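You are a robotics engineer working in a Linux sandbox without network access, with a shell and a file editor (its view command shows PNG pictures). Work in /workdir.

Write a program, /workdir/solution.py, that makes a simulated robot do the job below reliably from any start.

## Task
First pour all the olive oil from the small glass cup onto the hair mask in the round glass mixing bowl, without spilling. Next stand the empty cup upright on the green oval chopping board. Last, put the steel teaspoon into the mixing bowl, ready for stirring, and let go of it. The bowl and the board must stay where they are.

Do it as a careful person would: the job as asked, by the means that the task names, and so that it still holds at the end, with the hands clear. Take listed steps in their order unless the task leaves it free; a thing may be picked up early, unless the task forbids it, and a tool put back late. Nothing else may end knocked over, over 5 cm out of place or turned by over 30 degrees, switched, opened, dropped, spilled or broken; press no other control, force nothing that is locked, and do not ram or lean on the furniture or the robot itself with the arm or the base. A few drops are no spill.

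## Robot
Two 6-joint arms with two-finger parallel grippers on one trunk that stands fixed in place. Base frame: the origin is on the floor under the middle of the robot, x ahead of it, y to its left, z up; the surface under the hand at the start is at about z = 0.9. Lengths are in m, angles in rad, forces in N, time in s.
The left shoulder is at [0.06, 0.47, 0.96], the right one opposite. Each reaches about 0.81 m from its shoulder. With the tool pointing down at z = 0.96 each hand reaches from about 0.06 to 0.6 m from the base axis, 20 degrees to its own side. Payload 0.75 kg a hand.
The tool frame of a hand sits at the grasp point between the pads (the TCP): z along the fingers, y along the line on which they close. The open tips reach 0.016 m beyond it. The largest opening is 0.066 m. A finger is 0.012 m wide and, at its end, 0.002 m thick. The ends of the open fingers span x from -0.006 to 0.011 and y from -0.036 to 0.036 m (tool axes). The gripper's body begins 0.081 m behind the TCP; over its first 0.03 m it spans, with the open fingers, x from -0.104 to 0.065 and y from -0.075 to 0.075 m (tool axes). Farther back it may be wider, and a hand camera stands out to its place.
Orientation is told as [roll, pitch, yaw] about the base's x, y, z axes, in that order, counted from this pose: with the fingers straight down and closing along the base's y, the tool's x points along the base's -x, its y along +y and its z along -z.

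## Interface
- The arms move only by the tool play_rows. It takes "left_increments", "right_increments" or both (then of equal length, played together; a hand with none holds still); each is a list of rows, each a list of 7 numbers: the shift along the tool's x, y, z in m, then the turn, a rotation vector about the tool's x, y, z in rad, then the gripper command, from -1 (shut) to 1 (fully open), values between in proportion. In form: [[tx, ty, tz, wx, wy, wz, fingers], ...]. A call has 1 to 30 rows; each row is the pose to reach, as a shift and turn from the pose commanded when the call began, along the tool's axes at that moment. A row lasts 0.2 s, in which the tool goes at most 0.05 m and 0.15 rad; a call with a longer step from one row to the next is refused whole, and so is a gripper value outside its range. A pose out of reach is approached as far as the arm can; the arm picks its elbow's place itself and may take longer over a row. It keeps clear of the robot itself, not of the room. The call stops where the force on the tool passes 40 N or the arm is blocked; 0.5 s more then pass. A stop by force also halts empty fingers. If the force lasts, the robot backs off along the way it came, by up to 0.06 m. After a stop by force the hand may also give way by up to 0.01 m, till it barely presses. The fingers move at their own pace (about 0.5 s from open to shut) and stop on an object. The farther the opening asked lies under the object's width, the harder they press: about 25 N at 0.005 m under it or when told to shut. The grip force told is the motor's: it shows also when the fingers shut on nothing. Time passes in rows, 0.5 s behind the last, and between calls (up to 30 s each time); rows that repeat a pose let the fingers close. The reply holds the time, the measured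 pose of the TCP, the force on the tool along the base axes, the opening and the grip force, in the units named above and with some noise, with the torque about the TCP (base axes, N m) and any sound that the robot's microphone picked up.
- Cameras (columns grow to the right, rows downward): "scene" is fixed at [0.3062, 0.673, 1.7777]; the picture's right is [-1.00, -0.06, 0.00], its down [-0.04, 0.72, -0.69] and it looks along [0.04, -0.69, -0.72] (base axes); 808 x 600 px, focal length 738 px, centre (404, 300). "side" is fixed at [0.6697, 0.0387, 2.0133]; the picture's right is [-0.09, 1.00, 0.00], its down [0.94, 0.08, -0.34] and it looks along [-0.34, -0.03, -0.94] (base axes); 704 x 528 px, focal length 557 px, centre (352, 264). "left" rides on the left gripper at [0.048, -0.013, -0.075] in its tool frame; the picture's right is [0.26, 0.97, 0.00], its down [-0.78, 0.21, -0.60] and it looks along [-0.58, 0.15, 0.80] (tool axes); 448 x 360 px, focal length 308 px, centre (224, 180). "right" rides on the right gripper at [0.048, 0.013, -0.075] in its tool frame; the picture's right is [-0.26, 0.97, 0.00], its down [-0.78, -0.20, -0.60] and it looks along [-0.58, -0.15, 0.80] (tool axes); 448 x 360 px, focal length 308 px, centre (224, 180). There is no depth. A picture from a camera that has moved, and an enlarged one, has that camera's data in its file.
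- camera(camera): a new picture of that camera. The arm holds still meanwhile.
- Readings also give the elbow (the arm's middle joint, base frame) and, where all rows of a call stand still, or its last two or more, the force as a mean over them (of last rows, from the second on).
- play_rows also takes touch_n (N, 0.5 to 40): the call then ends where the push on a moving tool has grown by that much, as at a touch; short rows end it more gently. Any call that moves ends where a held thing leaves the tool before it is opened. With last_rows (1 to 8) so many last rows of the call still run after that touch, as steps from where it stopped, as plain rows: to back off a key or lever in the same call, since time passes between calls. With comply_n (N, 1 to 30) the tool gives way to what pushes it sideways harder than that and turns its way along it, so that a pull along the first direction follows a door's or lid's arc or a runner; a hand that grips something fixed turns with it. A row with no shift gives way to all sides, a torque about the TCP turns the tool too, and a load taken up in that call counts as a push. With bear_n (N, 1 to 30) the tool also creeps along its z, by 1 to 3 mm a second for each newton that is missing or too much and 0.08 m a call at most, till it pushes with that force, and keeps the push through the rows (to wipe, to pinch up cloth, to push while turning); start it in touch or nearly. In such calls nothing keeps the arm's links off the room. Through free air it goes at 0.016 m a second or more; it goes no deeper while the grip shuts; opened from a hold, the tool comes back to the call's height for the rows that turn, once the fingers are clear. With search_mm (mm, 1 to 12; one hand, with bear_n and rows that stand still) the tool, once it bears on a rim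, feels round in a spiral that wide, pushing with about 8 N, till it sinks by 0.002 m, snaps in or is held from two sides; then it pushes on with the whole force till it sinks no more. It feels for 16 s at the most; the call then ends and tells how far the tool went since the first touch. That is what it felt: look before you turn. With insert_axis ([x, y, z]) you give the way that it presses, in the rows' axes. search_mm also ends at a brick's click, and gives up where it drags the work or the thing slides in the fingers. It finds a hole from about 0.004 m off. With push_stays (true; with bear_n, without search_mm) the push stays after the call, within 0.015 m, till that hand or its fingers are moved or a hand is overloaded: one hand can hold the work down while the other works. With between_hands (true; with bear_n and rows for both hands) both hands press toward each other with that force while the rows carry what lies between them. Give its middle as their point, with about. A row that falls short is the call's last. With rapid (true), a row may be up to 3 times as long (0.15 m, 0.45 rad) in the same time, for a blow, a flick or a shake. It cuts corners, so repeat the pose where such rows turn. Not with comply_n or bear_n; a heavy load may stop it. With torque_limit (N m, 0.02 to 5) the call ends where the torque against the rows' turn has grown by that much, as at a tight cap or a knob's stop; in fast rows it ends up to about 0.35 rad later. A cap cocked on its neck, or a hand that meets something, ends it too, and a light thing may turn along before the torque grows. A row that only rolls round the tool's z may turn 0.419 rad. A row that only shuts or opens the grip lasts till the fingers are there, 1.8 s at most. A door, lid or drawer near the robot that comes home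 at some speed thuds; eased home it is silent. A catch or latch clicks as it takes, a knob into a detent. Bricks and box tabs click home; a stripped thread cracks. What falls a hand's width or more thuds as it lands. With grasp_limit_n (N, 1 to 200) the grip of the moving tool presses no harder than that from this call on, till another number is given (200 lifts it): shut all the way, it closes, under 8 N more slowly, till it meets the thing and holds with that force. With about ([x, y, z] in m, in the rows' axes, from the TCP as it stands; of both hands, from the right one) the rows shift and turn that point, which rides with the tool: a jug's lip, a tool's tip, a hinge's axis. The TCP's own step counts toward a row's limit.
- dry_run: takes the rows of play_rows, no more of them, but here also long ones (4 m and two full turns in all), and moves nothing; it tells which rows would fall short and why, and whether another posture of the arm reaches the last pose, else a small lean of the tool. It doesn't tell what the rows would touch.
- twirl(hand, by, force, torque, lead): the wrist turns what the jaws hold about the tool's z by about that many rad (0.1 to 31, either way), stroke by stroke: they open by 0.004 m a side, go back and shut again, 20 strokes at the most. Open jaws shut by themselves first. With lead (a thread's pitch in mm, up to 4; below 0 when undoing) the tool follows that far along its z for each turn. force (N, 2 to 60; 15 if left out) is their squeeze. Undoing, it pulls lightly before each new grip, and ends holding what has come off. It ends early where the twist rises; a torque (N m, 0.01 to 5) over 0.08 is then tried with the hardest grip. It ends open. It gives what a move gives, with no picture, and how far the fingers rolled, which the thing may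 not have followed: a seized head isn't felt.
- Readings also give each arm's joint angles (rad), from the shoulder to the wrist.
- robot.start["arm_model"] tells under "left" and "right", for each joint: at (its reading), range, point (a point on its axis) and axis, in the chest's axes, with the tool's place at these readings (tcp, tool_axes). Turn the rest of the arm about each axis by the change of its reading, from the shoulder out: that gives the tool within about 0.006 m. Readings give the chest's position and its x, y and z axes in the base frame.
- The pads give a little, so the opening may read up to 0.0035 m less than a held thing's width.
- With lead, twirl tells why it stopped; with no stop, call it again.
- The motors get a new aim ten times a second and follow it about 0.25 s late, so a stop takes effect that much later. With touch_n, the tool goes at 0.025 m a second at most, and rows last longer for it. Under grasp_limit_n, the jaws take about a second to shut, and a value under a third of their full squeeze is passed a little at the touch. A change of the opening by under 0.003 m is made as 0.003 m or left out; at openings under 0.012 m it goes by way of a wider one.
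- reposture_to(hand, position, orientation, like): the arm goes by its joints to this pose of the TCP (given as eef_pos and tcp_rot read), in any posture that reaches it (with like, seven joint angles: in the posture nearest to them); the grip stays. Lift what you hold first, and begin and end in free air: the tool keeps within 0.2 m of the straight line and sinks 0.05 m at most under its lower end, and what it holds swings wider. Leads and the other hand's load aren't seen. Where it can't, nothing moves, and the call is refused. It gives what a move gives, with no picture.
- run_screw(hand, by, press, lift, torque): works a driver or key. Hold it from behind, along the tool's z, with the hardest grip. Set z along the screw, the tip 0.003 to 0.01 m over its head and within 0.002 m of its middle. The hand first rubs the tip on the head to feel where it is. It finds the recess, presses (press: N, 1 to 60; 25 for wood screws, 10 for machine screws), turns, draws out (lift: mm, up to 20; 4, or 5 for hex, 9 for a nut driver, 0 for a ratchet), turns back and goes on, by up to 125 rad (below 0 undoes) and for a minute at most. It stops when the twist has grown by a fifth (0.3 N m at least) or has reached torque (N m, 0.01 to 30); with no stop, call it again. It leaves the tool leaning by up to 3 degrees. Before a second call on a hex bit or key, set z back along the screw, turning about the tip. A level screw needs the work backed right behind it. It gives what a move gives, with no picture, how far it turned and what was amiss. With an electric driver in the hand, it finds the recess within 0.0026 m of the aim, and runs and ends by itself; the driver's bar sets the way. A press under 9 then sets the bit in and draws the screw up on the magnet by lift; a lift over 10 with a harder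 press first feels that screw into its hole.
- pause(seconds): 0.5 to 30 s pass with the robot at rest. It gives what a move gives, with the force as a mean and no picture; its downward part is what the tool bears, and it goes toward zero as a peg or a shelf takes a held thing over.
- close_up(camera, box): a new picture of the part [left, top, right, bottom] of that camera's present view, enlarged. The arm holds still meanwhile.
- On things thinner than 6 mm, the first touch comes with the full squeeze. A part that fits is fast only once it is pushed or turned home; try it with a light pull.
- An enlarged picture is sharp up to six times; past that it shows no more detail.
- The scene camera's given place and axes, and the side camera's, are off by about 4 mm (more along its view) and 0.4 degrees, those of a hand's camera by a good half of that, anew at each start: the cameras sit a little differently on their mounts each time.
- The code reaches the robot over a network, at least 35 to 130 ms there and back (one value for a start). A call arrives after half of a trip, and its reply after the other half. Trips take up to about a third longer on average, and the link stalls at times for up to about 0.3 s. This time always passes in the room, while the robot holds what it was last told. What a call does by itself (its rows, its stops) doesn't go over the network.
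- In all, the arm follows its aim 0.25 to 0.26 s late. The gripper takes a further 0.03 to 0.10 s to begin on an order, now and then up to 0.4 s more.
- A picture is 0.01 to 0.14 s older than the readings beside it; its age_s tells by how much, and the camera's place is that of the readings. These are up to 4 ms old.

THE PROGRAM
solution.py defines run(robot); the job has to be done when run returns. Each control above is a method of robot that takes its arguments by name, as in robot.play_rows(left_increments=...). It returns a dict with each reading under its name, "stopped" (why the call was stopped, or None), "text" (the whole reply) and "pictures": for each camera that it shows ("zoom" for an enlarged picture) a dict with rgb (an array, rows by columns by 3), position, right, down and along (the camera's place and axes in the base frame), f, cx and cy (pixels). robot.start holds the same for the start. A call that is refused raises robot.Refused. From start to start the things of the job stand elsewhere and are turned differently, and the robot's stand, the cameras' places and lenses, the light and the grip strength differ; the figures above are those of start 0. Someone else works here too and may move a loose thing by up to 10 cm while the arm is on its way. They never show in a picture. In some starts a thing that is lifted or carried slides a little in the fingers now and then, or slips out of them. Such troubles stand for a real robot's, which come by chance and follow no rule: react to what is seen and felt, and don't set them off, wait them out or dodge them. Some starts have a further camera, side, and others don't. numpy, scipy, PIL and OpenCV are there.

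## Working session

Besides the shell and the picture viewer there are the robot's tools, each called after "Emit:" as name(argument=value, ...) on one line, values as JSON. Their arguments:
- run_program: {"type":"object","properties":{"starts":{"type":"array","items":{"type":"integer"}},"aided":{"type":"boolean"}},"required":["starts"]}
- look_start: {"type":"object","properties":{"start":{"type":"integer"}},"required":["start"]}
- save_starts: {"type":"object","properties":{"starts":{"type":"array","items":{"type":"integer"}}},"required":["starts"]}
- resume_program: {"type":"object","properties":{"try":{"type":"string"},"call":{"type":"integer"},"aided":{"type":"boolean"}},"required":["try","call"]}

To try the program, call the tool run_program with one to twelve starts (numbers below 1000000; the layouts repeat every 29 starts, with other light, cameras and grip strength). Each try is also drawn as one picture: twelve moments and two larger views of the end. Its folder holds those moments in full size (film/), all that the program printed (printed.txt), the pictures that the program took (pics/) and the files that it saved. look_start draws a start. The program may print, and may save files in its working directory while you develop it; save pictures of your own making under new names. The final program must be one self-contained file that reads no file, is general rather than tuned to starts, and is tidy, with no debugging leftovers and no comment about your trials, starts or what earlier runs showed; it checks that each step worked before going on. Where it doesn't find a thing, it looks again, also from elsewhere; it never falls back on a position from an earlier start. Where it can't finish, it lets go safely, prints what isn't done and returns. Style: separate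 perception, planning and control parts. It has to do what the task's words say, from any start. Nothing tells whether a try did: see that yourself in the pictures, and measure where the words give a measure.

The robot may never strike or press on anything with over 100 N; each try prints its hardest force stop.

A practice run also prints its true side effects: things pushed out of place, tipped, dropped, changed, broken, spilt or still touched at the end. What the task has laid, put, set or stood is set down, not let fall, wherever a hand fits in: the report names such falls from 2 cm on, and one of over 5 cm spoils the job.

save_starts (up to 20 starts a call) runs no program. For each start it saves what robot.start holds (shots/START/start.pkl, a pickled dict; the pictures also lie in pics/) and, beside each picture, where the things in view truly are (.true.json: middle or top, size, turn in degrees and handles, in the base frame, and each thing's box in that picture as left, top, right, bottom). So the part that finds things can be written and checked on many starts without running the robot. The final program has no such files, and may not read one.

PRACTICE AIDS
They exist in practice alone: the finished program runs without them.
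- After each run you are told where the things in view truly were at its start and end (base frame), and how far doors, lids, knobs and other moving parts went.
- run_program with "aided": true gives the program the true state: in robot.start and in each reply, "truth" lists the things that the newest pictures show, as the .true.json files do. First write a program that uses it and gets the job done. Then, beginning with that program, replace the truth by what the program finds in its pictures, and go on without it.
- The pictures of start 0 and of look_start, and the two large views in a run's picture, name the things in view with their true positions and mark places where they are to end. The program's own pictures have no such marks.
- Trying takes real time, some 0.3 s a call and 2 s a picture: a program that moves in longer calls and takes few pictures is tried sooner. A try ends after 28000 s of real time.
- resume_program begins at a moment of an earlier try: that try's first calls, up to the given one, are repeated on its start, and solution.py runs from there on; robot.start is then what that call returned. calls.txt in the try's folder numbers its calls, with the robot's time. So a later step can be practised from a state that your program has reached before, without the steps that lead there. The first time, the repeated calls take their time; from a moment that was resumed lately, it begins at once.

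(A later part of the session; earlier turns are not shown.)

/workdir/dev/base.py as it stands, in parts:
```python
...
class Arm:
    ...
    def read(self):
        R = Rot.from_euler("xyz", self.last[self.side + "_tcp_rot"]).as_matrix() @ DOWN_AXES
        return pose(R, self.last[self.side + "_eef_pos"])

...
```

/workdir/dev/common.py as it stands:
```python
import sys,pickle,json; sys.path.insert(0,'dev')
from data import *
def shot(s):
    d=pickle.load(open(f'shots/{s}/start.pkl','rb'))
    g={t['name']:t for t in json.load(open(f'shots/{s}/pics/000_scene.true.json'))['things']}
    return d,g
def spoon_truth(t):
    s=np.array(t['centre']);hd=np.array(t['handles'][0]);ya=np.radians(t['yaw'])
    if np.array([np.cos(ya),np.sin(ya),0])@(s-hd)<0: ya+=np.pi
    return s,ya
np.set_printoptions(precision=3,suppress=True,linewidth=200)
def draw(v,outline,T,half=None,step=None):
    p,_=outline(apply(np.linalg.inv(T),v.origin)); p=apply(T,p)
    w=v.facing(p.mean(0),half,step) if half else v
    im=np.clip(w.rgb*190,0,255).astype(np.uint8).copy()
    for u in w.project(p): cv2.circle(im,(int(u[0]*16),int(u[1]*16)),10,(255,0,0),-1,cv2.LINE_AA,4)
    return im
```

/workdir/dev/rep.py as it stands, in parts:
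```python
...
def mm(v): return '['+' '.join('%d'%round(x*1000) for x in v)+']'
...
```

```bash
cd /workdir && python3 dev/rep.py 012_start23 70 135 | cut -c1-220
```

```text
70 step_back>rise>reach  t113 [448 -328 1021] lag[-1 0 15] w32.0 Fz-9 | [389 -316 907] tilt 13 z[897 918]
71 put_spoon>survey scene {spoon 0.12 1.00 [646 -6 898] d[4 -12 -2] r[ 0  0 -3]} {spoon 0.10 0.69 [418 -266 899] d[-5 -9 -1] r[ 0  0 -1]} {spoon 0.19 0.76 [393 -314 900] d[0 9 0] r[ 0  0 -1]}
72 put_spoon>sight>look_at>travel  t121 [290 -99 1100] lag[-3 -2 17] w66.0 Fz-9 | [389 -316 907] tilt 13 z[897 918]
73 put_spoon>sight>look_at right {bowl 0.23 0.88 [346 -3 970] d[-1 5 0] r[-2  0 -1]}
74 on>take_spoon>sight>look_at>travel  t124 [355 -352 1038] lag[-1 -1 3] w66.0 Fz3 | [389 -316 907] tilt 13 z[897 918]
75 put_spoon>take_spoon>sight>look_at right {spoon 0.16 1.00 [387 -323 896] d[2 0 -4] r[ 0 -5  4]} {spoon 0.11 0.52 [397 -237 914] d[-3 -2 14] r[ 1  1 -3]} {spoon 0.20 0.87 [554 -367 896] d[0 -8 -4] r[ 5  5 -9]}
76 on>take_spoon>sight>look_at>travel  t126 [301 -364 1040] lag[-5 0 1] w66.0 Fz4 | [389 -316 907] tilt 13 z[897 918]
77 put_spoon>take_spoon>sight>look_at right {spoon 0.22 0.89 [385 -324 898] d[6 13 -2] r[ 2 -5  0]} {spoon 0.22 0.44 [414 -234 885] d[9 19 -15] r[-3  2  6]} {spoon 0.10 0.65 [334 -271 902] d[-4 7 2] r[ 2  3 -2]}
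78 put_spoon>take_spoon>travel  t133 [385 -288 1025] lag[0 2 1] w66.0 Fz-6 | [389 -316 907] tilt 13 z[897 918]
79 put_spoon>take_spoon>recheck right {spoon 0.18 0.87 [386 -318 903] d[0 6 3] r[ 0  0 -1]}
80 put_spoon>take_spoon  t135 [387 -328 980] lag[-2 0 7] w32.0 Fz2 | [389 -316 907] tilt 13 z[897 918]
81 put_spoon>take_spoon>reach  t136 [386 -330 953] lag[-2 0 0] w32.0 Fz5 | [389 -316 907] tilt 13 z[897 918]
82 put_spoon>take_spoon>reach  t137 [386 -332 950] lag[-2 1 -4] w32.0 Fz6 | [389 -316 907] tilt 13 z[897 918]
83 put_spoon>take_spoon>reach  t138 [385 -331 945] lag[-1 2 -3] w32.0 Fz1 | [389 -316 907] tilt 13 z[897 918]
84 put_spoon>take_spoon>recheck right {spoon 0.16 0.66 [385 -320 899] d[-1 -2 -1] r[0 0 1]}
85 put_spoon>take_spoon>reach  t140 [385 -331 938] lag[-2 0 -4] w32.0 Fz7 | [389 -316 907] tilt 13 z[897 918]
86 put_spoon>take_spoon>touch_down  t141 [386 -330 930] lag[-2 0 -4] w32.0 Fz6 | [389 -316 907] tilt 13 z[897 918]
87 put_spoon>take_spoon>touch_down  t142 [386 -331 927] lag[-3 0 -5] w32.0 Fz6 | [389 -316 907] tilt 13 z[897 918]
88 put_spoon>take_spoon>touch_down  t143 [386 -331 923] lag[-2 0 -4] w32.0 Fz6 | [389 -316 907] tilt 13 z[897 918]
89 put_spoon>take_spoon>touch_down  t144 [386 -331 919] lag[-2 0 -4] w32.0 Fz6 | [389 -316 907] tilt 13 z[897 918]
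90 put_spoon>take_spoon>touch_down  t145 [386 -331 916] lag[-2 0 -5] w32.0 Fz11 | [389 -316 907] tilt 13 z[897 918]
91 put_spoon>take_spoon>touch_down  t146 [386 -331 916] lag[-3 1 -8] w32.7 Fz20 | [389 -316 907] tilt 13 z[897 918]
92 put_spoon>take_spoon>touch_down  t146 [386 -331 916] lag[-2 1 -4] w32.3 Fz10 | [389 -316 907] tilt 13 z[897 918]
93 put_spoon>take_spoon>recheck right {spoon 0.22 0.67 [385 -318 900] d[1 2 0] r[-2  0  0]}
94 put_spoon>take_spoon>grasp  t148 [385 -331 916] lag[-1 1 -4] w5.0 Fz9 | [386 -316 908] tilt 21 z[896 919]
95 put_spoon>take_spoon>rise>reach  t151 [383 -331 981] lag[1 1 11] w1.3 Fz-9 | [386 -317 979] tilt 82 z[955 1002]
96 put_spoon>take_spoon>rise>reach  t152 [384 -331 996] lag[2 0 11] w1.3 Fz-8 | [386 -317 994] tilt 84 z[969 1019]
97 put_spoon>take_spoon>check_hold right {spoon 0.11 0.17 [383 -313 981] d[-1 5 1] r[0 0 0]} {spoon 0.25 0.72 [386 -300 1002] d[2 19 22] r[ 58   2 -10]}
98 put_spoon>lean_spoon>travel  t159 [276 -56 1140] lag[0 1 -1] w0.0 Fz6 | [269 -59 1135] tilt 142 z[1087 1183] the spoon slipped out of the fingers
99 step_back>release  t162 [276 -56 1139] lag[0 1 0] w32.0 Fz-0 | [69 -134 840] tilt 0 z[833 847]
100 put_spoon>spoon_in_bowl>travel  t166 [300 -64 1113] lag[0 1 3] w66.0 Fz-8 | [69 -134 840] tilt 0 z[833 847]
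101 put_spoon>spoon_in_bowl right
102 put_spoon>survey scene {bowl 0.15 0.94 [354 -4 971] d[1 -3 1] r[0 0 2]} {spoon 0.11 1.00 [645 -6 898] d[3 -12 -2] r[ 0  0 -3]} {spoon 0.10 0.91 [521 549 896] d[8 -9 -4] r[ 0  0 -2]}
103 put_spoon>sight>look_at>travel  t170 [296 -93 1105] lag[-2 -6 11] w66.0 Fz10 | [69 -134 840] tilt 0 z[833 847]
104 put_spoon>sight>look_at right {bowl 0.24 0.91 [346 -4 969] d[-1 3 -1] r[-1 -1 -1]}
105 on>take_spoon>sight>look_at>travel  t173 [233 -142 1035] lag[-2 -2 6] w66.0 Fz4 | [69 -134 840] tilt 0 z[833 847]
106 put_spoon>take_spoon>sight>look_at right {spoon 0.11 0.79 [346 -113 891] d[5 1 -9] r[-1 -1  3]} {spoon 0.12 1.00 [295 105 909] d[-2 24 9] r[-4  0  5]} {spoon 0.13 0.65 [261 -113 887] d[-5 2 -13] r[-1 -1  2]}
107 poon>take_spoon>sight>spots>travel  t177 [303 -469 1154] lag[-3 -1 7] w66.0 Fz-8 | [69 -134 840] tilt 0 z[833 847]
108 poon>take_spoon>sight>spots>survey scene {spoon 0.12 1.00 [646 -5 897] d[4 -12 -3] r[ 0  0 -3]}
109 on>take_spoon>sight>look_at>travel  t183 [232 -145 1043] lag[-2 1 -2] w66.0 Fz7 | [69 -134 840] tilt 0 z[833 847]
110 put_spoon>take_spoon>sight>look_at right {spoon 0.11 0.78 [360 -113 890] d[6 1 -10] r[-1  1  3]} {spoon 0.15 0.66 [265 -105 870] d[-2 12 -30] r[-1  0  6]} {spoon 0.09 1.00 [291 89 915] d[-8 11 15] r[ 0 -1  3]}
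111 on>take_spoon>sight>look_at>travel  t186 [306 -261 1037] lag[-2 -3 4] w66.0 Fz5 | [69 -134 840] tilt 0 z[833 847]
112 put_spoon>take_spoon>sight>look_at right
113 on>take_spoon>sight>look_at>travel  t188 [432 -252 1040] lag[2 1 2] w66.0 Fz-7 | [69 -134 840] tilt 0 z[833 847]
114 put_spoon>take_spoon>sight>look_at right {spoon 0.13 0.79 [656 -116 894] d[13 0 -6] r[ -2   4 -10]} {spoon 0.10 0.64 [656 -234 899] d[1 -22 -1] r[ 4 -2 -1]}
115 on>take_spoon>sight>look_at>travel  t191 [322 -130 1038] lag[-3 1 3] w66.0 Fz-0 | [69 -134 840] tilt 0 z[833 847]
116 put_spoon>take_spoon>sight>look_at right {spoon 0.11 0.74 [437 -116 903] d[9 -2 3] r[0 0 1]} {spoon 0.13 0.61 [351 -111 881] d[-5 5 -19] r[0 1 2]}
117 on>take_spoon>sight>look_at>travel  t194 [444 -117 1037] lag[2 0 4] w66.0 Fz-9 | [69 -134 840] tilt 0 z[833 847]
118 put_spoon>take_spoon>sight>look_at right {spoon 0.15 1.00 [570 -43 886] d[8 22 -14] r[ 1  6 -8]} {spoon 0.16 1.00 [580 -123 878] d[15 17 -22] r[  3   9 -11]} {spoon 0.14 1.00 [561 10 893] d[2 3 -7] r[ 3  7 -6]}
119 on>take_spoon>sight>look_at>travel  t198 [289 -383 1039] lag[-2 -2 2] w66.0 Fz8 | [69 -134 840] tilt 0 z[833 847]
120 put_spoon>take_spoon>sight>look_at right
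121 on>take_spoon>sight>look_at>travel  t200 [419 -375 1040] lag[5 0 1] w66.0 Fz-4 | [69 -134 840] tilt 0 z[833 847]
122 put_spoon>take_spoon>sight>look_at right {spoon 0.17 1.00 [578 -375 875] d[2 7 -25] r[-1  7 -2]} {spoon 0.18 0.90 [579 -321 873] d[-3 -12 -27] r[-4  7 10]} {spoon 0.18 0.74 [570 -448 884] d[11 29 -16] r[0 4 3]}
123 on>take_spoon>sight>look_at>travel  t205 [334 11 1036] lag[-3 2 5] w66.0 Fz-5 | [69 -134 840] tilt 0 z[833 847]
124 put_spoon>take_spoon>sight>look_at right
125 on>take_spoon>sight>look_at>travel  t207 [484 -32 1006] lag[-1 1 -1] w66.0 Fz6 | [69 -134 840] tilt 0 z[833 847]
126 put_spoon>take_spoon>sight>look_at right {spoon 0.14 0.53 [424 117 904] d[-27 8 4] r[-2  2 -2]} {spoon 0.16 1.00 [575 59 879] d[14 11 -21] r[ 2  8 -6]} {spoon 0.22 0.68 [577 -14 880] d[14 10 -20] r[ 1  6 -6]}
127 on>take_spoon>sight>look_at>travel  t214 [283 -489 1041] lag[-2 -2 0] w66.0 Fz5 | [69 -134 840] tilt 0 z[833 847]
128 put_spoon>take_spoon>sight>look_at right {spoon 0.15 1.00 [473 -508 887] d[14 0 -13] r[ 0  7 -1]} {spoon 0.13 1.00 [503 -563 904] d[-1 2 4] r[-4  2  6]} {spoon 0.13 1.00 [518 -478 918] d[-7 -4 18] r[-1  3  3]}
129 on>take_spoon>sight>look_at>travel  t217 [416 -494 1040] lag[5 1 1] w66.0 Fz-4 | [69 -134 840] tilt 0 z[833 847]
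130 put_spoon>take_spoon>sight>look_at right {spoon 0.13 0.85 [526 -571 923] d[15 -9 23] r[0 3 3]} {spoon 0.15 0.79 [470 -509 893] d[7 -2 -7] r[-2  0 -1]} {spoon 0.11 0.81 [575 -508 887] d[18 -2 -13] r[-1  0 -1]} the spo
131 <lambda>>put_back>travel  t220 [303 -471 1154] lag[-3 1 6] w66.0 Fz-8 | [69 -134 840] tilt 0 z[833 847]
```

```bash
cd /workdir && ls runs/012_start28 runs/012_start28/film && cat runs/012_start28/printed.txt && python3 dev/rep.py 012_start28 84 175 | cut -c1-200
```

```text
runs/012_start28:
calls.txt
film
film.png
log.pkl
pics
printed.txt
solution.py

runs/012_start28/film:
00_0s.png
01_16s.png
02_34s.png
03_56s.png
04_77s.png
05_95s.png
06_114s.png
07_140s.png
08_164s.png
09_200s.png
10_240s.png
11_285s.png
trouble at 94 the spoon slipped out of the fingers
trouble at 108 no free way to reach the spoon
trouble at 153 the spoon does not show in the bowl
trouble at 184 the spoon was not found
Not done (the spoon was not found): put the teaspoon into the bowl
84 put_spoon>take_spoon>reach  t124 [360 -157 916] lag[-5 1 -3] w31.8 Fz12 | [359 -174 907] tilt 0 z[900 914]
85 put_spoon>take_spoon>reach  t125 [360 -157 917] lag[-7 2 -3] w31.5 Fz11 | [359 -174 907] tilt 0 z[900 914]
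86 put_spoon>take_spoon>recheck right {spoon 0.24 0.65 [356 -171 899] d[1 -2 -1] r[-1  0  0]}
87 put_spoon>take_spoon>reach  t126 [360 -158 917] lag[-9 2 -3] w31.2 Fz10 | [359 -174 907] tilt 0 z[900 914]
88 put_spoon>take_spoon>reach  t127 [359 -157 917] lag[-10 2 -3] w30.9 Fz10 | [359 -174 907] tilt 0 z[900 914]
89 put_spoon>take_spoon>recheck right {spoon 0.24 0.65 [356 -172 899] d[1 -3 -1] r[0 0 0]}
90 put_spoon>take_spoon>grasp  t129 [351 -155 916] lag[-2 0 -2] w6.0 Fz10 | [351 -172 908] tilt 8 z[898 917]
91 put_spoon>take_spoon>rise>reach  t132 [349 -157 977] lag[0 2 16] w6.0 Fz-8 | [349 -175 969] tilt 7 z[959 980]
92 put_spoon>take_spoon>rise>reach  t133 [351 -155 995] lag[-1 2 17] w6.0 Fz-8 | [352 -173 987] tilt 8 z[977 996]
93 put_spoon>take_spoon>check_hold right {spoon 0.36 0.39 [348 -170 976] d[-2 -2 -3] r[1 0 0]}
94 put_spoon>lean_spoon>travel  t137 [409 -78 1071] lag[0 0 0] w0.0 Fz-4 STOP | [359 -4 907] tilt 18 z[896 919] the spoon slipped out of the fingers
95 step_back>release  t139 [409 -78 1071] lag[0 0 0] w32.1 Fz-1 | [359 -4 907] tilt 18 z[896 919]
96 put_spoon>spoon_in_bowl>travel  t140 [398 -70 1102] lag[0 3 -5] w66.0 Fz-9 | [359 -4 907] tilt 18 z[896 919]
97 put_spoon>spoon_in_bowl right
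98 put_spoon>survey scene {bowl 0.17 1.00 [470 -4 973] d[1 1 3] r[0 0 2]} {bowl 0.10 0.78 [678 -178 970] d[5 -5 0] r[0 0 2]} {spoon 0.12 1.00 [524 -560 900] d[-1 -2 0] r[ 0  0 -5]} {spoon 0.12 1.00 [5
99 put_spoon>sight>look_at>travel  t145 [392 -90 1119] lag[3 1 -3] w66.0 Fz-11 | [359 -4 907] tilt 18 z[896 919]
100 put_spoon>sight>look_at right {bowl 0.22 0.95 [460 8 969] d[1 4 -1] r[-1  1 -3]}
101 on>take_spoon>sight>look_at>travel  t147 [344 -151 1036] lag[-1 -1 5] w66.0 Fz5 | [359 -4 907] tilt 18 z[896 919]
102 put_spoon>take_spoon>sight>look_at right {spoon 0.14 0.93 [408 19 898] d[8 10 -2] r[-4  1 -1]}
103 poon>take_spoon>sight>spots>travel  t152 [302 -472 1153] lag[-2 2 7] w66.0 Fz-5 | [359 -4 907] tilt 18 z[896 919]
104 poon>take_spoon>sight>spots>survey scene {spoon 0.12 1.00 [524 -558 901] d[-1 0 1] r[ 0  0 -5]} {spoon 0.12 1.00 [556 -343 900] d[-3 -1 0] r[ 0  0 -3]}
105 on>take_spoon>sight>look_at>travel  t157 [342 -154 1047] lag[0 2 -6] w66.0 Fz3 | [359 -4 907] tilt 18 z[896 919]
106 put_spoon>take_spoon>sight>look_at right {spoon 0.20 0.81 [351 0 900] d[-1 5 0] r[ 2 -2 -1]}
107 on>take_spoon>sight>look_at>travel  t160 [296 -87 1042] lag[2 2 -1] w66.0 Fz-6 | [359 -4 907] tilt 18 z[896 919]
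108 put_spoon>take_spoon>sight>look_at right {spoon 0.17 1.00 [358 5 886] d[9 13 -14] r[-1 -7 -3]} no free way to reach the spoon
109 step_back>rise>reach  t164 [296 -86 1125] lag[3 1 -4] w66.0 Fz-11 | [359 -4 907] tilt 18 z[896 919]
110 put_spoon>spoon_in_bowl>travel  t166 [394 -68 1099] lag[4 1 -2] w66.0 Fz-8 | [359 -4 907] tilt 18 z[896 919]
111 put_spoon>spoon_in_bowl right
112 put_spoon>survey scene {bowl 0.18 1.00 [470 -4 973] d[1 1 3] r[0 0 2]} {bowl 0.11 0.78 [678 -178 970] d[5 -5 0] r[0 0 2]} {spoon 0.12 1.00 [524 -558 901] d[-1 -1 1] r[ 0  0 -5]} {spoon 0.11 1.00 [
113 put_spoon>sight>look_at>travel  t170 [394 -89 1119] lag[2 0 -3] w66.0 Fz-12 | [359 -4 907] tilt 18 z[896 919]
114 put_spoon>sight>look_at right {bowl 0.22 0.95 [460 7 969] d[1 2 -1] r[-1  1 -2]}
115 on>take_spoon>sight>look_at>travel  t172 [308 -79 1034] lag[-2 0 7] w66.0 Fz3 | [359 -4 907] tilt 18 z[896 919]
116 put_spoon>take_spoon>sight>look_at right {spoon 0.14 1.00 [351 -2 898] d[1 5 -2] r[ 1 -3  0]} {spoon 0.11 0.67 [429 -42 907] d[1 1 7] r[3 1 3]} {spoon 0.09 0.79 [363 -70 897] d[-1 7 -3] r[-3  3  5
117 put_spoon>take_spoon>travel  t178 [378 -23 1029] lag[0 1 -4] w66.0 Fz5 | [359 -4 907] tilt 18 z[896 919]
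118 put_spoon>take_spoon>recheck right {spoon 0.15 1.00 [342 -9 896] d[-9 -7 -4] r[-3 -3  1]}
119 put_spoon>take_spoon  t181 [330 -1 966] lag[-3 1 15] w32.1 Fz4 | [359 -4 907] tilt 18 z[896 919]
120 put_spoon>take_spoon>reach  t182 [326 -1 947] lag[-2 2 14] w32.1 Fz2 | [359 -4 907] tilt 18 z[896 919]
121 put_spoon>take_spoon>recheck right {spoon 0.17 0.71 [341 -6 898] d[0 3 -2] r[-1  0 -1]}
122 put_spoon>take_spoon>reach  t184 [326 1 947] lag[-1 4 2] w32.1 Fz-4 | [359 -4 907] tilt 18 z[896 919]
123 put_spoon>take_spoon>reach  t185 [327 4 942] lag[-1 3 -4] w32.1 Fz-1 | [359 -4 907] tilt 18 z[896 919]
124 put_spoon>take_spoon>touch_down  t186 [328 7 938] lag[-2 0 -8] w32.1 Fz7 | [359 -4 907] tilt 18 z[896 919]
125 put_spoon>take_spoon>touch_down  t187 [328 8 935] lag[-2 -1 -9] w32.1 Fz5 | [359 -4 907] tilt 18 z[896 919]
126 put_spoon>take_spoon>touch_down  t188 [328 7 929] lag[-2 0 -7] w32.1 Fz4 | [359 -4 907] tilt 18 z[896 919]
127 put_spoon>take_spoon>touch_down  t189 [327 6 924] lag[-1 0 -5] w32.1 Fz5 | [359 -4 907] tilt 18 z[896 919]
128 put_spoon>take_spoon>touch_down  t190 [327 6 922] lag[-1 0 -7] w32.1 Fz5 | [359 -4 907] tilt 18 z[896 919]
129 put_spoon>take_spoon>touch_down  t192 [328 8 919] lag[-2 -1 -7] w32.1 Fz6 | [359 -4 907] tilt 18 z[896 919]
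130 put_spoon>take_spoon>touch_down  t193 [328 8 915] lag[-1 -1 -7] w32.1 Fz4 | [359 -4 907] tilt 18 z[896 919]
131 put_spoon>take_spoon>touch_down  t194 [328 8 913] lag[-1 -1 -8] w32.4 Fz10 | [359 -4 907] tilt 18 z[896 919]
132 put_spoon>take_spoon>touch_down  t195 [328 8 913] lag[-2 -1 -11] w32.7 Fz14 | [359 -4 907] tilt 18 z[896 919]
133 put_spoon>take_spoon>touch_down  t195 [328 8 913] lag[-1 -1 -7] w32.7 Fz9 | [359 -4 907] tilt 18 z[896 919]
134 put_spoon>take_spoon>recheck right {spoon 0.18 0.55 [351 -11 896] d[10 -5 -4] r[-1 -2  0]}
135 put_spoon>take_spoon>reach  t197 [327 6 913] lag[-3 -5 -7] w30.6 Fz10 | [359 -4 907] tilt 18 z[896 919]
136 put_spoon>take_spoon>reach  t198 [326 4 913] lag[-3 -6 -7] w30.6 Fz9 | [359 -4 907] tilt 18 z[896 919]
137 put_spoon>take_spoon>recheck right {spoon 0.17 0.62 [341 -5 899] d[0 1 -1] r[ 0  0 -1]}
138 put_spoon>take_spoon>grasp  t200 [324 0 912] lag[-2 -2 -6] w6.6 Fz10 | [358 -8 907] tilt 8 z[898 917]
139 put_spoon>take_spoon>rise>reach  t203 [321 -2 978] lag[2 -1 8] w1.5 Fz-8 | [353 -14 962] tilt 89 z[932 993]
140 put_spoon>take_spoon>rise>reach  t204 [323 -1 984] lag[3 -1 17] w1.5 Fz-2 | [356 -12 967] tilt 89 z[933 1000]
141 put_spoon>take_spoon>check_hold right {spoon 0.23 0.34 [336 -10 971] d[-1 0 3] r[ -5 -12   2]}
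142 put_spoon>lean_spoon>travel  t210 [468 16 1074] lag[2 1 -3] w1.5 Fz-8 | [474 26 1034] tilt 90 z[964 1105]
143 put_spoon>lean_spoon>bowl_shift scene {bowl 0.17 1.00 [474 0 974] d[3 4 1] r[0 0 0]} {bowl 0.17 1.00 [473 -2 972] d[1 1 2] r[0 0 2]} {bowl 0.17 1.00 [473 -1 973] d[1 1 1] r[0 0 1]}
144 put_spoon>lean_spoon>check_hold right {spoon 0.25 0.33 [468 20 1056] d[0 2 2] r[0 1 0]}
145 put_spoon>lean_spoon>reach  t214 [481 30 1015] lag[2 0 -9] w1.5 Fz6 | [486 40 976] tilt 89 z[905 1046]
146 put_spoon>lean_spoon>reach  t215 [483 30 1013] lag[0 -1 -13] w1.5 Fz11 | [487 40 974] tilt 89 z[903 1045]
147 put_spoon>lean_spoon>reach  t215 [482 30 1013] lag[-2 -3 -17] w1.5 Fz7 | [487 40 974] tilt 88 z[903 1045]
148 put_spoon>lean_spoon>reach  t218 [486 37 970] lag[1 -1 -17] w1.8 Fz10 | [477 32 945] tilt 82 z[896 995]
149 put_spoon>lean_spoon>release  t221 [486 37 970] lag[0 -2 -17] w23.7 Fz0 | [472 31 943] tilt 35 z[896 990]
150 put_spoon>lean_spoon>rise>reach  t223 [486 36 1015] lag[1 0 7] w23.7 Fz-7 | [472 31 943] tilt 35 z[896 990]
151 put_spoon>lean_spoon>rise>reach  t225 [488 38 1032] lag[-1 -1 15] w23.7 Fz-3 | [472 31 943] tilt 35 z[896 990]
152 put_spoon>spoon_in_bowl>travel  t227 [401 -62 1088] lag[-3 -5 10] w65.7 Fz5 | [472 31 943] tilt 35 z[896 990]
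153 put_spoon>spoon_in_bowl right {spoon 0.20 1.00 [464 35 937] d[-28 -10 -10] r[-4  1 11]} {spoon 0.20 1.00 [462 33 937] d[-19 -19 -9] r[-2  1 -2]} {spoon 0.20 1.00 [463 35 938] d[-7 -21 -8] r[ -5   
154 put_spoon>spoon_in_bowl>travel  t229 [400 -63 1087] lag[-3 -4 10] w65.7 Fz4 | [472 31 943] tilt 35 z[896 990]
155 put_spoon>spoon_in_bowl right {spoon 0.20 1.00 [465 35 937] d[-28 -10 -9] r[-7  2 10]} {spoon 0.20 1.00 [464 36 938] d[-18 -16 -8] r[-7  3 -3]} {spoon 0.20 1.00 [463 34 939] d[-7 -22 -8] r[ -6   1
156 put_spoon>survey scene {bowl 0.18 1.00 [473 -1 973] d[0 4 3] r[ 0  0 -3]} {bowl 0.10 0.78 [678 -178 970] d[5 -5 0] r[0 0 2]} {spoon 0.12 0.63 [286 -331 902] d[-3 -6 2] r[0 0 0]} {spoon 0.12 1.00 [
157 put_spoon>sight>look_at>travel  t233 [396 -86 1120] lag[3 1 -3] w65.7 Fz-12 | [472 31 943] tilt 35 z[896 990]
158 put_spoon>sight>look_at right {bowl 0.22 0.95 [463 11 969] d[1 3 -1] r[-1  1 -2]}
159 on>take_spoon>sight>look_at>travel  t235 [423 -39 1045] lag[1 3 -4] w65.7 Fz-7 | [472 31 943] tilt 35 z[896 990]
160 put_spoon>take_spoon>sight>look_at right {spoon 0.13 1.00 [550 121 893] d[1 1 -7] r[-1  8 11]} {spoon 0.14 1.00 [560 177 871] d[-14 -12 -29] r[-1  3  4]}
161 poon>take_spoon>sight>spots>travel  t240 [303 -471 1156] lag[-3 1 4] w65.7 Fz8 | [472 31 943] tilt 35 z[896 990]
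162 poon>take_spoon>sight>spots>survey scene {spoon 0.12 1.00 [524 -558 901] d[-1 -2 1] r[ 0  0 -5]} {spoon 0.12 1.00 [556 -342 900] d[-3 -1 0] r[ 0  0 -3]} {spoon 0.11 0.94 [615 -415 902] d[10 -9 2] 
163 on>take_spoon>sight>look_at>travel  t246 [423 -38 1043] lag[0 3 -2] w65.7 Fz-4 | [472 31 943] tilt 35 z[896 990]
164 put_spoon>take_spoon>sight>look_at right {spoon 0.10 1.00 [569 193 882] d[-12 4 -18] r[-4  8  5]}
165 on>take_spoon>sight>look_at>travel  t250 [307 -262 1039] lag[-3 -2 2] w65.7 Fz4 | [472 31 943] tilt 35 z[896 990]
166 put_spoon>take_spoon>sight>look_at right {spoon 0.19 0.38 [529 -243 888] d[14 4 -12] r[-2  5  1]}
167 on>take_spoon>sight>look_at>travel  t252 [430 -251 1044] lag[4 0 -3] w65.7 Fz-5 | [472 31 943] tilt 35 z[896 990]
168 put_spoon>take_spoon>sight>look_at right {spoon 0.17 1.00 [566 -309 885] d[9 -10 -15] r[  3   9 -13]} {spoon 0.14 1.00 [567 -204 884] d[11 -1 -16] r[-3  7  9]}
169 on>take_spoon>sight>look_at>travel  t255 [320 -130 1040] lag[-1 1 1] w65.7 Fz3 | [472 31 943] tilt 35 z[896 990]
170 put_spoon>take_spoon>sight>look_at right {spoon 0.12 1.00 [509 -45 899] d[6 4 -1] r[-3  8  0]} {spoon 0.12 1.00 [434 117 912] d[-3 19 12] r[-5  1  3]}
171 on>take_spoon>sight>look_at>travel  t258 [445 -117 1046] lag[2 0 -4] w65.7 Fz-7 | [472 31 943] tilt 35 z[896 990]
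172 put_spoon>take_spoon>sight>look_at right {spoon 0.11 0.86 [641 -43 884] d[-2 5 -16] r[-1  1 -5]} {spoon 0.11 1.00 [544 -85 909] d[-11 0 9] r[0 0 4]} {spoon 0.09 0.45 [599 -187 917] d[6 1 17] r[ 0 
173 on>take_spoon>sight>look_at>travel  t262 [287 -383 1042] lag[0 -2 -1] w65.7 Fz4 | [472 31 943] tilt 35 z[896 990]
174 put_spoon>take_spoon>sight>look_at right {spoon 0.12 0.81 [403 -440 894] d[9 1 -6] r[0 1 2]} {spoon 0.13 0.70 [489 -426 909] d[1 5 9] r[-2 -1  4]} {spoon 0.13 0.64 [333 -445 889] d[11 0 -11] r[ 1 
175 on>take_spoon>sight>look_at>travel  t265 [418 -377 1039] lag[5 2 2] w65.7 Fz-4 | [472 31 943] tilt 35 z[896 990]
```

```bash
cd /workdir && cat > dev/x_grip.py <<'EOF'
import numpy as np
LIMIT = 6
def run(robot):
    def show(tag, r):
        t = [t for t in r.get("truth", []) if t["name"] == "teaspoon"]
        print(tag, "w %.1f f %.1f z %.3f" % (r["right_grip_width"]*1000, r["right_gripper_force"], r["right_eef_pos"][2]), t and (t[0]["tilt"], t[0]["foot_top_z"]), r["stopped"])
    show("start", robot.start)
    show("shut", robot.play_rows(right_increments=[[0,0,0,0,0,0,-1]]*8, grasp_limit_n=LIMIT))
    show("lift", robot.play_rows(right_increments=[[0,0,-0.006*i,0,0,0,-1] for i in range(1,9)]))
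    for k in range(2):
        show("wait", robot.pause(seconds=5))
    show("pitch", robot.play_rows(right_increments=[[0,0,-0.008*i,0,0.07*i,0,-1] for i in range(1,11)]))
    show("wait", robot.pause(seconds=8))
    robot.camera(camera="right")
EOF
cp dev/x_grip.py solution.py; sed -n 90,97p runs/012_start23/calls.txt | cut -c1-150; python3 dev/rep.py 009_start5 70 112 | cut -c1-170 | grep -E "grasp|rise|recheck|check"
```

```text
90 144.6 s play_rows
91 145.5 s play_rows
92 146.3 s play_rows
93 146.4 s camera
94 148.5 s play_rows
95 151.1 s play_rows
96 152.2 s play_rows
97 152.2 s camera
70 put_spoon>take_spoon>recheck right {spoon 0.19 0.56 [384 -258 905] d[0 -1 1] r[ 0 -1 -6]}
79 put_spoon>take_spoon>recheck right {spoon 0.15 0.58 [389 -264 905] d[5 -5 1] r[0 0 3]}
80 put_spoon>take_spoon>grasp  t120 [402 -244 917] lag[-1 -1 -4] w5.8 Fz10 | [388 -256 907] tilt 22 z[895 920]
82 put_spoon>take_spoon>rise>reach  t123 [401 -247 978] lag[0 0 0] w0.0 Fz-3 STOP | [407 -231 907] tilt 13 z[897 918] the spoon slipped out of the fingers
84 step_back>rise>reach  t128 [402 -248 1035] lag[-1 1 13] w32.0 Fz-9 | [407 -231 907] tilt 13 z[897 918]
85 step_back>rise>reach  t128 [400 -247 1048] lag[-1 1 13] w32.0 Fz-9 | [407 -231 907] tilt 13 z[897 918]
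93 put_spoon>take_spoon>recheck right {spoon 0.20 0.79 [404 -227 900] d[6 -3 2] r[3 1 0]}
97 put_spoon>take_spoon>recheck right {spoon 0.16 0.53 [404 -230 903] d[1 -3 3] r[ 0  0 -3]}
105 put_spoon>take_spoon>recheck right {spoon 0.17 0.64 [409 -233 904] d[4 -3 1] r[0 0 3]}
106 put_spoon>take_spoon>grasp  t154 [417 -217 919] lag[1 -5 -8] w5.8 Fz10 | [404 -227 907] tilt 12 z[897 917]
108 put_spoon>take_spoon>rise>reach  t156 [416 -221 977] lag[1 0 14] w5.8 Fz-10 | [404 -231 966] tilt 12 z[954 978]
109 put_spoon>take_spoon>rise>reach  t158 [418 -218 998] lag[0 0 15] w5.8 Fz-10 | [406 -228 985] tilt 12 z[974 997]
```

Emit:
resume_program(try="012_start23", call=93, aided=true)

```text
start 23: the program ran to its end; ended at 178 s after 7 calls; force stops 0; side effects: none; picture: runs/015_start23/film.png
truly, at the start (base frame, m): small glass cup middle [0.511, 0.069, 0.925], turned 2.0 degrees; glass mixing bowl middle [0.344, 0.006, 0.936], turned -11.0 degrees; green chopping board top [0.485, 0.29, 0.905], turned 0.0 degrees; teaspoon middle [0.45, -0.312, 0.907], turned 94.0 degrees; probe thermometer middle [0.525, -0.59, 0.907], turned -90.0 degrees; oval chopping board middle [0.47, 0.288, 0.902], turned 0.0 degrees; piece of avocado middle [0.571, 0.566, 0.917], turned -150.0 degrees; inner ring knob middle [0.621, -0.394, 0.958], turned to 0.0 degrees (shut 0.0, open 150.0); piece of avocado middle [0.565, 0.613, 0.915], turned -70.0 degrees; side plate middle [0.6, 0.59, 0.91], turned -90.0 degrees; piece of avocado middle [0.605, 0.595, 0.917], turned -15.0 degrees; piece of avocado middle [0.622, 0.555, 0.917], turned 60.0 degrees; outer ring knob middle [0.591, -0.692, 0.958], turned to 0.0 degrees (shut 0.0, open 150.0); piece of avocado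 middle [0.614, 0.633, 0.919], turned 140.0 degrees; piece of avocado middle [0.646, 0.585, 0.917], turned -80.0 degrees
truly, at the end (base frame, m): small glass cup middle [0.471, 0.278, 0.93], turned -6.0 degrees; glass mixing bowl middle [0.344, 0.006, 0.936], turned -11.0 degrees; green chopping board top [0.485, 0.29, 0.905], turned 0.0 degrees; teaspoon middle [0.383, -0.316, 0.907], turned 80.0 degrees; inner ring knob middle [0.621, -0.394, 0.958], turned to 0.0 degrees (shut 0.0, open 150.0); blender jug middle [0.661, -0.167, 1.011], turned -15.0 degrees; oval chopping board middle [0.47, 0.288, 0.902], turned 0.0 degrees; piece of avocado middle [0.571, 0.566, 0.917], turned -150.0 degrees; piece of avocado middle [0.565, 0.613, 0.915], turned -70.0 degrees; side plate middle [0.6, 0.59, 0.91], turned -90.0 degrees; piece of avocado middle [0.605, 0.595, 0.917], turned -15.0 degrees; piece of avocado middle [0.622, 0.555, 0.917], turned 60.0 degrees; piece of avocado middle [0.614, 0.633, 0.919], turned 140.0 degrees; piece of avocado middle [0.646, 0.585, 0.917], turned -80.0 degrees
truly, parts that move: inner ring knob turns from 0 (shut) to 150 (open) degrees: 0 at the start, 0 to 0 on the way, 0 at the end; outer ring knob turns from 0 (shut) to 150 (open) degrees: 0 at the start, 0 to 0 on the way, 0 at the end; blender speed dial turns from 0 (shut) to 100 (open) degrees: 0 at the start, 0 to 0 on the way, 0 at the end; blender drive coupling turns from 0 (shut) to 360 (open) degrees: -0 at the start, -0 to -0 on the way, -0 at the end
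start w 32.3 f 1.0 z 0.916 (13, [0.897, 0.918]) None
shut w 19.5 f 3.3 z 0.916 (13, [0.897, 0.918]) None
lift w 0.0 f 23.4 z 0.950 (13, [0.897, 0.918]) None
wait w 0.0 f 23.7 z 0.952 (13, [0.897, 0.918]) None
wait w 0.0 f 23.6 z 0.953 (13, [0.897, 0.918]) None
pitch w 0.0 f 23.6 z 1.034 (13, [0.897, 0.918]) None
wait w 0.0 f 23.4 z 1.035 (13, [0.897, 0.918]) None
```

```bash
cd /workdir && sed -i 's/\[\[0,0,0,0,0,0,-1\]\]\*8, grasp/[[0,0,0,0,0,0,-1]]*30, grasp/' dev/x_grip.py && cp dev/x_grip.py solution.py
```

```text
(no output)
```

Emit:
resume_program(try="012_start23", call=93, aided=true)

```text
start 23: the program ran to its end; ended at 182 s after 7 calls; force stops 0; side effects: none; picture: runs/016_start23/film.png
truly, at the start (base frame, m): small glass cup middle [0.511, 0.069, 0.925], turned 2.0 degrees; glass mixing bowl middle [0.344, 0.006, 0.936], turned -11.0 degrees; green chopping board top [0.485, 0.29, 0.905], turned 0.0 degrees; teaspoon middle [0.45, -0.312, 0.907], turned 94.0 degrees; probe thermometer middle [0.525, -0.59, 0.907], turned -90.0 degrees; oval chopping board middle [0.47, 0.288, 0.902], turned 0.0 degrees; piece of avocado middle [0.571, 0.566, 0.917], turned -150.0 degrees; inner ring knob middle [0.621, -0.394, 0.958], turned to 0.0 degrees (shut 0.0, open 150.0); piece of avocado middle [0.565, 0.613, 0.915], turned -70.0 degrees; side plate middle [0.6, 0.59, 0.91], turned -90.0 degrees; piece of avocado middle [0.605, 0.595, 0.917], turned -15.0 degrees; piece of avocado middle [0.622, 0.555, 0.917], turned 60.0 degrees; outer ring knob middle [0.591, -0.692, 0.958], turned to 0.0 degrees (shut 0.0, open 150.0); piece of avocado middle [0.614, 0.633, 0.919], turned 140.0 degrees; piece of avocado middle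 [0.646, 0.585, 0.917], turned -80.0 degrees
truly, at the end (base frame, m): small glass cup middle [0.471, 0.278, 0.93], turned -6.0 degrees; glass mixing bowl middle [0.344, 0.006, 0.936], turned -11.0 degrees; green chopping board top [0.485, 0.29, 0.905], turned 0.0 degrees; teaspoon middle [0.383, -0.316, 0.907], turned 81.0 degrees; inner ring knob middle [0.621, -0.394, 0.958], turned to 0.0 degrees (shut 0.0, open 150.0); blender jug middle [0.661, -0.167, 1.011], turned -15.0 degrees; oval chopping board middle [0.47, 0.288, 0.902], turned 0.0 degrees; piece of avocado middle [0.571, 0.566, 0.917], turned -150.0 degrees; piece of avocado middle [0.565, 0.613, 0.915], turned -70.0 degrees; side plate middle [0.6, 0.59, 0.91], turned -90.0 degrees; piece of avocado middle [0.605, 0.595, 0.917], turned -15.0 degrees; piece of avocado middle [0.622, 0.555, 0.917], turned 60.0 degrees; piece of avocado middle [0.614, 0.633, 0.919], turned 140.0 degrees; piece of avocado middle [0.646, 0.585, 0.917], turned -80.0 degrees
truly, parts that move: inner ring knob turns from 0 (shut) to 150 (open) degrees: 0 at the start, 0 to 0 on the way, 0 at the end; outer ring knob turns from 0 (shut) to 150 (open) degrees: 0 at the start, 0 to 0 on the way, 0 at the end
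start w 32.3 f 0.7 z 0.916 (13, [0.897, 0.918]) None
shut w 19.5 f 4.0 z 0.916 (13, [0.897, 0.918]) None
lift w 0.0 f 23.2 z 0.949 (13, [0.897, 0.918]) None
wait w 0.0 f 22.9 z 0.952 (13, [0.897, 0.918]) None
wait w 0.0 f 23.3 z 0.953 (13, [0.897, 0.918]) None
pitch w 0.0 f 23.4 z 1.034 (13, [0.897, 0.918]) None
wait w 0.0 f 23.7 z 1.035 (13, [0.897, 0.918]) None
```

Emit:
resume_program(try="009_start5", call=79, aided=true)

```text
start 5: the program ran to its end; ended at 151 s after 7 calls; force stops 0; side effects: teaspoon is still touched; picture: runs/017_start5/film.png
truly, at the start (base frame, m): small glass cup middle [0.43, 0.095, 0.925], turned 104.0 degrees; glass mixing bowl middle [0.446, -0.093, 0.936], turned 86.0 degrees; green chopping board top [0.485, 0.29, 0.905], turned 0.0 degrees; teaspoon middle [0.393, -0.262, 0.907], turned -144.0 degrees; probe thermometer middle [0.525, -0.59, 0.907], turned -90.0 degrees; oval chopping board middle [0.47, 0.288, 0.902], turned 0.0 degrees; piece of avocado middle [0.571, 0.566, 0.917], turned -150.0 degrees; inner ring knob middle [0.621, -0.394, 0.958], turned to 0.0 degrees (shut 0.0, open 150.0); piece of avocado middle [0.565, 0.613, 0.915], turned -70.0 degrees; side plate middle [0.6, 0.59, 0.91], turned -90.0 degrees; piece of avocado middle [0.605, 0.595, 0.917], turned -15.0 degrees; piece of avocado middle [0.622, 0.555, 0.917], turned 60.0 degrees; outer ring knob middle [0.591, -0.692, 0.958], turned to 0.0 degrees (shut 0.0, open 150.0); piece of avocado middle [0.614, 0.633, 0.919], turned 140.0 degrees; piece of avocado middle [0.646, 0.585, 0.917], turned -80.0 degrees
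truly, at the end (base frame, m): small glass cup middle [0.473, 0.28, 0.93], turned 140.0 degrees; glass mixing bowl middle [0.446, -0.093, 0.936], turned 86.0 degrees; green chopping board top [0.485, 0.29, 0.905], turned 0.0 degrees; teaspoon middle [0.388, -0.258, 1.028], turned -141.0 degrees; inner ring knob middle [0.621, -0.394, 0.958], turned to 0.0 degrees (shut 0.0, open 150.0); blender jug middle [0.661, -0.167, 1.011], turned -15.0 degrees; probe thermometer middle [0.525, -0.59, 0.907], turned -90.0 degrees; oval chopping board middle [0.47, 0.288, 0.902], turned 0.0 degrees; piece of avocado middle [0.571, 0.566, 0.917], turned -150.0 degrees; piece of avocado middle [0.565, 0.613, 0.915], turned -70.0 degrees; side plate middle [0.6, 0.59, 0.91], turned -90.0 degrees; piece of avocado middle [0.605, 0.595, 0.917], turned -15.0 degrees; piece of avocado middle [0.622, 0.555, 0.917], turned 60.0 degrees; piece of avocado middle [0.614, 0.633, 0.919], turned 140.0 degrees; piece of avocado middle [0.646, 0.585, 0.917], turned -80.0 degrees
truly, parts that move: inner ring knob turns from 0 (shut) to 150 (open) degrees: 0 at the start, 0 to 0 on the way, 0 at the end; outer ring knob turns from 0 (shut) to 150 (open) degrees: 0 at the start, 0 to 0 on the way, 0 at the end
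start w 32.0 f 0.0 z 0.917 (0, [0.9, 0.914]) None
shut w 2.6 f 4.7 z 0.917 (93, [0.89, 0.931]) None
lift w 2.6 f 4.6 z 0.945 (93, [0.916, 0.963]) None
wait w 2.6 f 4.4 z 0.947 (93, [0.918, 0.965]) None
wait w 2.6 f 4.2 z 0.949 (93, [0.92, 0.966]) None
pitch w 2.6 f 4.1 z 1.023 (91, [0.974, 1.081]) None
wait w 2.6 f 3.9 z 1.023 (91, [0.975, 1.081]) None
```

```bash
cd /workdir && cat dev/t_sg.py && python3 dev/t_sg.py '01[02]_*' | cut -c1-200; cat dev/t_cal.py | head -40
```

```text
import sys,glob,os
exec(open('dev/rep.py').read().split("if __name__")[0])
for pat in sys.argv[1:]:
  for d in sorted(glob.glob('runs/'+pat)):
    if not os.path.exists(d+'/log.pkl'): continue
    L=pickle.load(open(d+'/log.pkl','rb'))
    for i,e in enumerate(L):
        w=where(e)
        if w.endswith('take_spoon>grasp'):
            p=L[i-1]; pp=[x for x in L[:i] if 'right_tcp_rot' in x][-1]; T=tool(pp,'right'); o=f"{d[5:]} {i}"
            if p['fits']:
                f=p['fits'][-1]; S=inverse(T)@f['pose']; g=apply(S,[-.022,0,.006]); ax=S[:3,0]
                yy=g[1]-g[0]*ax[1]/ax[0]
                o+=f" grip in tool {mm(g)} y@0 {yy*1000:.1f} yaw {np.degrees(np.arctan2(ax[1],ax[0])):.0f} sc {f['score']:.2f}"
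            a,b=tr(pp,'spoon'),tr(e,'spoon')
            if a and b: o+=f" moved {mm(np.array(b['centre'])-a['centre'])} tilt {a['tilt']}->{b['tilt']}"
            o+=f" w {e['right_grip_width']*1000:.1f} Fz {pp['right_contact_force'][2]:.0f}"
            for j in range(i+1,min(i+8,len(L))):
                if any('slipped' in n for n in L[j]['notes']): o+=f" SLIP@{j}"
            print(o)
010_start11 81 grip in tool [2 0 10] y@0 0.1 yaw -1 sc 0.20 moved [-2 -1 0] tilt 0->1 w 6.1 Fz 10
010_start13 78 grip in tool [-2 1 20] y@0 0.7 yaw 1 sc 0.17 moved [-4 -3 0] tilt 0->5 w 6.6 Fz 9
010_start14 90 moved [1 -2 0] tilt 0->2 w 6.5 Fz 9
010_start16 78 grip in tool [-1 0 11] y@0 0.0 yaw 0 sc 0.19 moved [1 -1 1] tilt 0->2 w 6.0 Fz 9
010_start17 88 grip in tool [-4 2 9] y@0 1.8 yaw 2 sc 0.18 moved [-1 4 0] tilt 0->4 w 5.9 Fz 4
010_start18 79 grip in tool [-4 -2 13] y@0 -1.9 yaw -0 sc 0.24 moved [-2 -1 0] tilt 0->1 w 5.9 Fz 10
010_start19 110 grip in tool [-5 1 22] y@0 0.8 yaw -1 sc 0.26 moved [3 1 0] tilt 0->10 w 6.1 Fz 10
010_start20 80 grip in tool [1 2 8] y@0 1.5 yaw 1 sc 0.24 moved [-1 -2 0] tilt 0->3 w 6.1 Fz 10
010_start21 93 grip in tool [-4 -2 17] y@0 -1.8 yaw -1 sc 0.25 moved [1 2 0] tilt 5->4 w 6.2 Fz 6
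010_start22 83 grip in tool [-1 0 22] y@0 0.3 yaw 0 sc 0.18 moved [3 -1 0] tilt 0->1 w 6.7 Fz 2 SLIP@84
010_start22 112 grip in tool [4 1 17] y@0 0.9 yaw 0 sc 0.20 moved [2 -1 0] tilt 0->6 w 6.4 Fz 6
012_start14 92 grip in tool [-11 1 10] y@0 1.3 yaw 0 sc 0.16 moved [0 2 0] tilt 0->11 w 5.4 Fz 11
012_start19 74 grip in tool [-9 1 10] y@0 1.0 yaw -1 sc 0.23 moved [2 0 0] tilt 0->0 w 5.1 Fz 7
012_start22 82 grip in tool [-7 0 13] y@0 0.2 yaw 0 sc 0.20 moved [3 -1 0] tilt 0->0 w 5.6 Fz 2
012_start23 94 grip in tool [-9 -1 10] y@0 -1.1 yaw 0 sc 0.22 moved [-3 0 1] tilt 13->21 w 5.0 Fz 10 SLIP@98
012_start24 76 grip in tool [-11 -1 13] y@0 -0.5 yaw 0 sc 0.25 moved [0 -1 0] tilt 0->1 w 5.6 Fz 6
012_start26 76 grip in tool [-10 -1 12] y@0 -0.6 yaw -0 sc 0.20 moved [0 0 0] tilt 0->0 w 5.7 Fz 9
012_start27 78 grip in tool [-10 0 13] y@0 -0.4 yaw 1 sc 0.24 moved [-2 1 0] tilt 0->2 w 5.5 Fz 9
012_start28 90 grip in tool [-7 2 12] y@0 1.6 yaw 0 sc 0.24 moved [-8 2 1] tilt 0->8 w 6.0 Fz 10 SLIP@94
012_start28 138 grip in tool [-6 -3 6] y@0 -1.7 yaw 16 sc 0.17 moved [-1 -4 0] tilt 18->8 w 6.6 Fz 9
012_start36 82 grip in tool [-6 1 12] y@0 1.2 yaw 0 sc 0.29 moved [1 2 0] tilt 0->1 w 5.8 Fz 9
exec(open('dev/base.py').read());exec(open('dev/percept.py').read());exec(open('dev/coarse.py').read());exec(open('dev/common.py').read())
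L=load('runs/005_start4'); print([t for t in L[-1]['truth'] if 'jug' in t['name']])
ims=[]
for s in [0,4,8,5,3,20]:
    d,g=shot(s); b=np.array(g['oval chopping board']['centre']); j=np.array([b[0]+.191,b[1]-.455,.9])
    v=View(d['pictures']['scene']); w=v.facing(j+UP*.11,.17,.0008); im=np.clip(w.rgb*190,0,255).astype(np.uint8).copy()
    j=j+np.array([.02,-.005,0])*0
    for r,z in [(.05,0),(.052,.085),(.07,.22)]:
        for u in w.project(ring(r,z)[0]+j): cv2.circle(im,(int(u[0]),int(u[1])),1,(255,0,0),-1)
    ims.append(im)
# bowl radial profile
for s in [1,6,8]:
    L=load(f'runs/005_start{s}'); g={t['name']:t for t in L[0]['truth']}; b=np.array(g['glass mixing bowl']['centre']);b[2]=.9
    v=View(L[2]['pictures']['zoom']); f=fit_outline(v,bowl_outline,pose(np.eye(3),b),[.012,.012,.004,.005,.005,.001],.0008)
    ims.append(draw(v,bowl_outline,f.pose,.095,.0003))
grid(ims[:6],6,320,'dev/a.png',ar=1); grid(ims[6:],3,640,'dev/b.png',ar=1)
cv2.imwrite('dev/t.png',np.vstack([cv2.imread('dev/a.png'),cv2.imread('dev/b.png')]))
```

View /workdir/start0/pics/000_side.png

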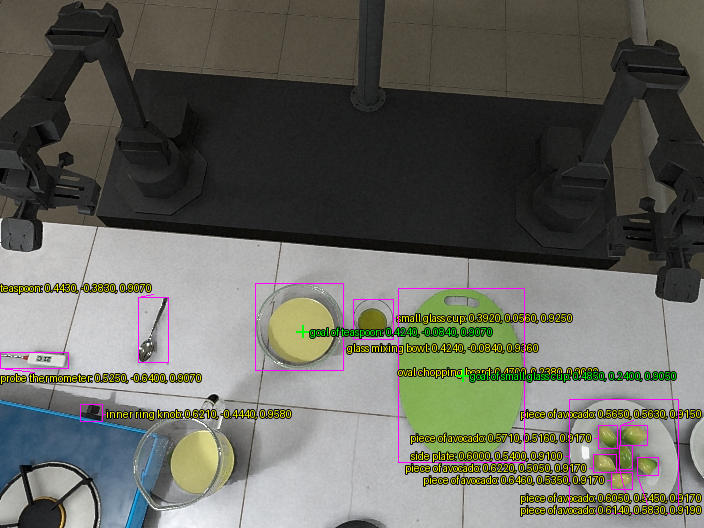

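```bash
cd /workdir && cat dev/common.py && python3 - <<'EOF'
import sys
exec(open('dev/rep.py').read().split("if __name__")[0])
for s in range(29):
    d,g=shot(s)
    f=lambda n: mm(g[n]['centre'][:2]) if n in g else '-'
    sp=g.get('teaspoon')
    print(s,'spoon',f('teaspoon'),sp and [v for k,v in sp.items() if 'turn' in k or 'yaw' in k],'bowl',f('glass mixing bowl'),'cup',f('small glass cup'),'board',f('oval chopping board'))
EOF
```

```text
import sys,pickle,json; sys.path.insert(0,'dev')
from data import *
def shot(s):
    d=pickle.load(open(f'shots/{s}/start.pkl','rb'))
    g={t['name']:t for t in json.load(open(f'shots/{s}/pics/000_scene.true.json'))['things']}
    return d,g
def spoon_truth(t):
    s=np.array(t['centre']);hd=np.array(t['handles'][0]);ya=np.radians(t['yaw'])
    if np.array([np.cos(ya),np.sin(ya),0])@(s-hd)<0: ya+=np.pi
    return s,ya
np.set_printoptions(precision=3,suppress=True,linewidth=200)
def draw(v,outline,T,half=None,step=None):
    p,_=outline(apply(np.linalg.inv(T),v.origin)); p=apply(T,p)
    w=v.facing(p.mean(0),half,step) if half else v
    im=np.clip(w.rgb*190,0,255).astype(np.uint8).copy()
    for u in w.project(p): cv2.circle(im,(int(u[0]*16),int(u[1]*16)),10,(255,0,0),-1,cv2.LINE_AA,4)
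    return im
0 spoon [443 -383] [-7.0] bowl [424 -84] cup [392 56] board [470 238]
1 spoon [325 -262] [172.0] bowl [470 -50] cup [532 100] board [470 288]
2 spoon [326 -212] [145.0] bowl [407 -24] cup [479 155] board [470 338]
3 spoon [482 -218] [-73.0] bowl [470 -50] cup [477 103] board [470 288]
4 spoon [430 -282] [15.0] bowl [470 0] cup [450 145] board [470 338]
5 spoon [393 -262] [-144.0] bowl [446 -93] cup [430 95] board [470 288]
6 spoon [308 -113] [-120.0] bowl [470 0] cup [460 139] board [470 338]
7 spoon [390 -150] [-21.0] bowl [470 0] cup [438 147] board [470 338]
8 spoon [431 -293] [-129.0] bowl [520 -50] cup [515 102] board [520 288]
9 spoon [533 -318] [-162.0] bowl [476 -39] cup [488 110] board [520 288]
10 spoon [449 -273] [-62.0] bowl [470 -100] cup [509 43] board [470 238]
11 spoon [290 -212] [117.0] bowl [424 -14] cup [425 158] board [470 338]
12 spoon [470 -226] [-33.0] bowl [407 -27] cup [568 93] board [520 288]
13 spoon [410 -304] [-50.0] bowl [457 15] cup [500 155] board [470 338]
14 spoon [425 -162] [12.0] bowl [442 -25] cup [462 155] board [520 338]
15 spoon [379 -392] [151.0] bowl [470 -100] cup [528 60] board [470 238]
16 spoon [455 -180] [-142.0] bowl [470 0] cup [386 151] board [470 338]
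17 spoon [348 -223] [-169.0] bowl [399 -12] cup [498 165] board [470 338]
18 spoon [406 -350] [126.0] bowl [355 -125] cup [415 63] board [470 238]
19 spoon [409 -296] [-74.0] bowl [370 -67] cup [390 144] board [470 338]
20 spoon [393 -259] [-31.0] bowl [470 0] cup [384 153] board [470 338]
21 spoon [360 -163] [142.0] bowl [399 10] cup [424 165] board [470 338]
22 spoon [431 -189] [-97.0] bowl [454 -5] cup [440 142] board [470 338]
23 spoon [450 -312] [94.0] bowl [344 6] cup [511 69] board [470 288]
24 spoon [401 -235] [171.0] bowl [412 -20] cup [391 166] board [470 388]
25 spoon [560 -285] [-91.0] bowl [450 -68] cup [515 108] board [520 288]
26 spoon [296 -179] [153.0] bowl [470 -50] cup [514 112] board [470 288]
27 spoon [408 -321] [-126.0] bowl [391 -121] cup [531 107] board [470 288]
28 spoon [359 -174] [-98.0] bowl [470 0] cup [525 165] board [470 338]
```

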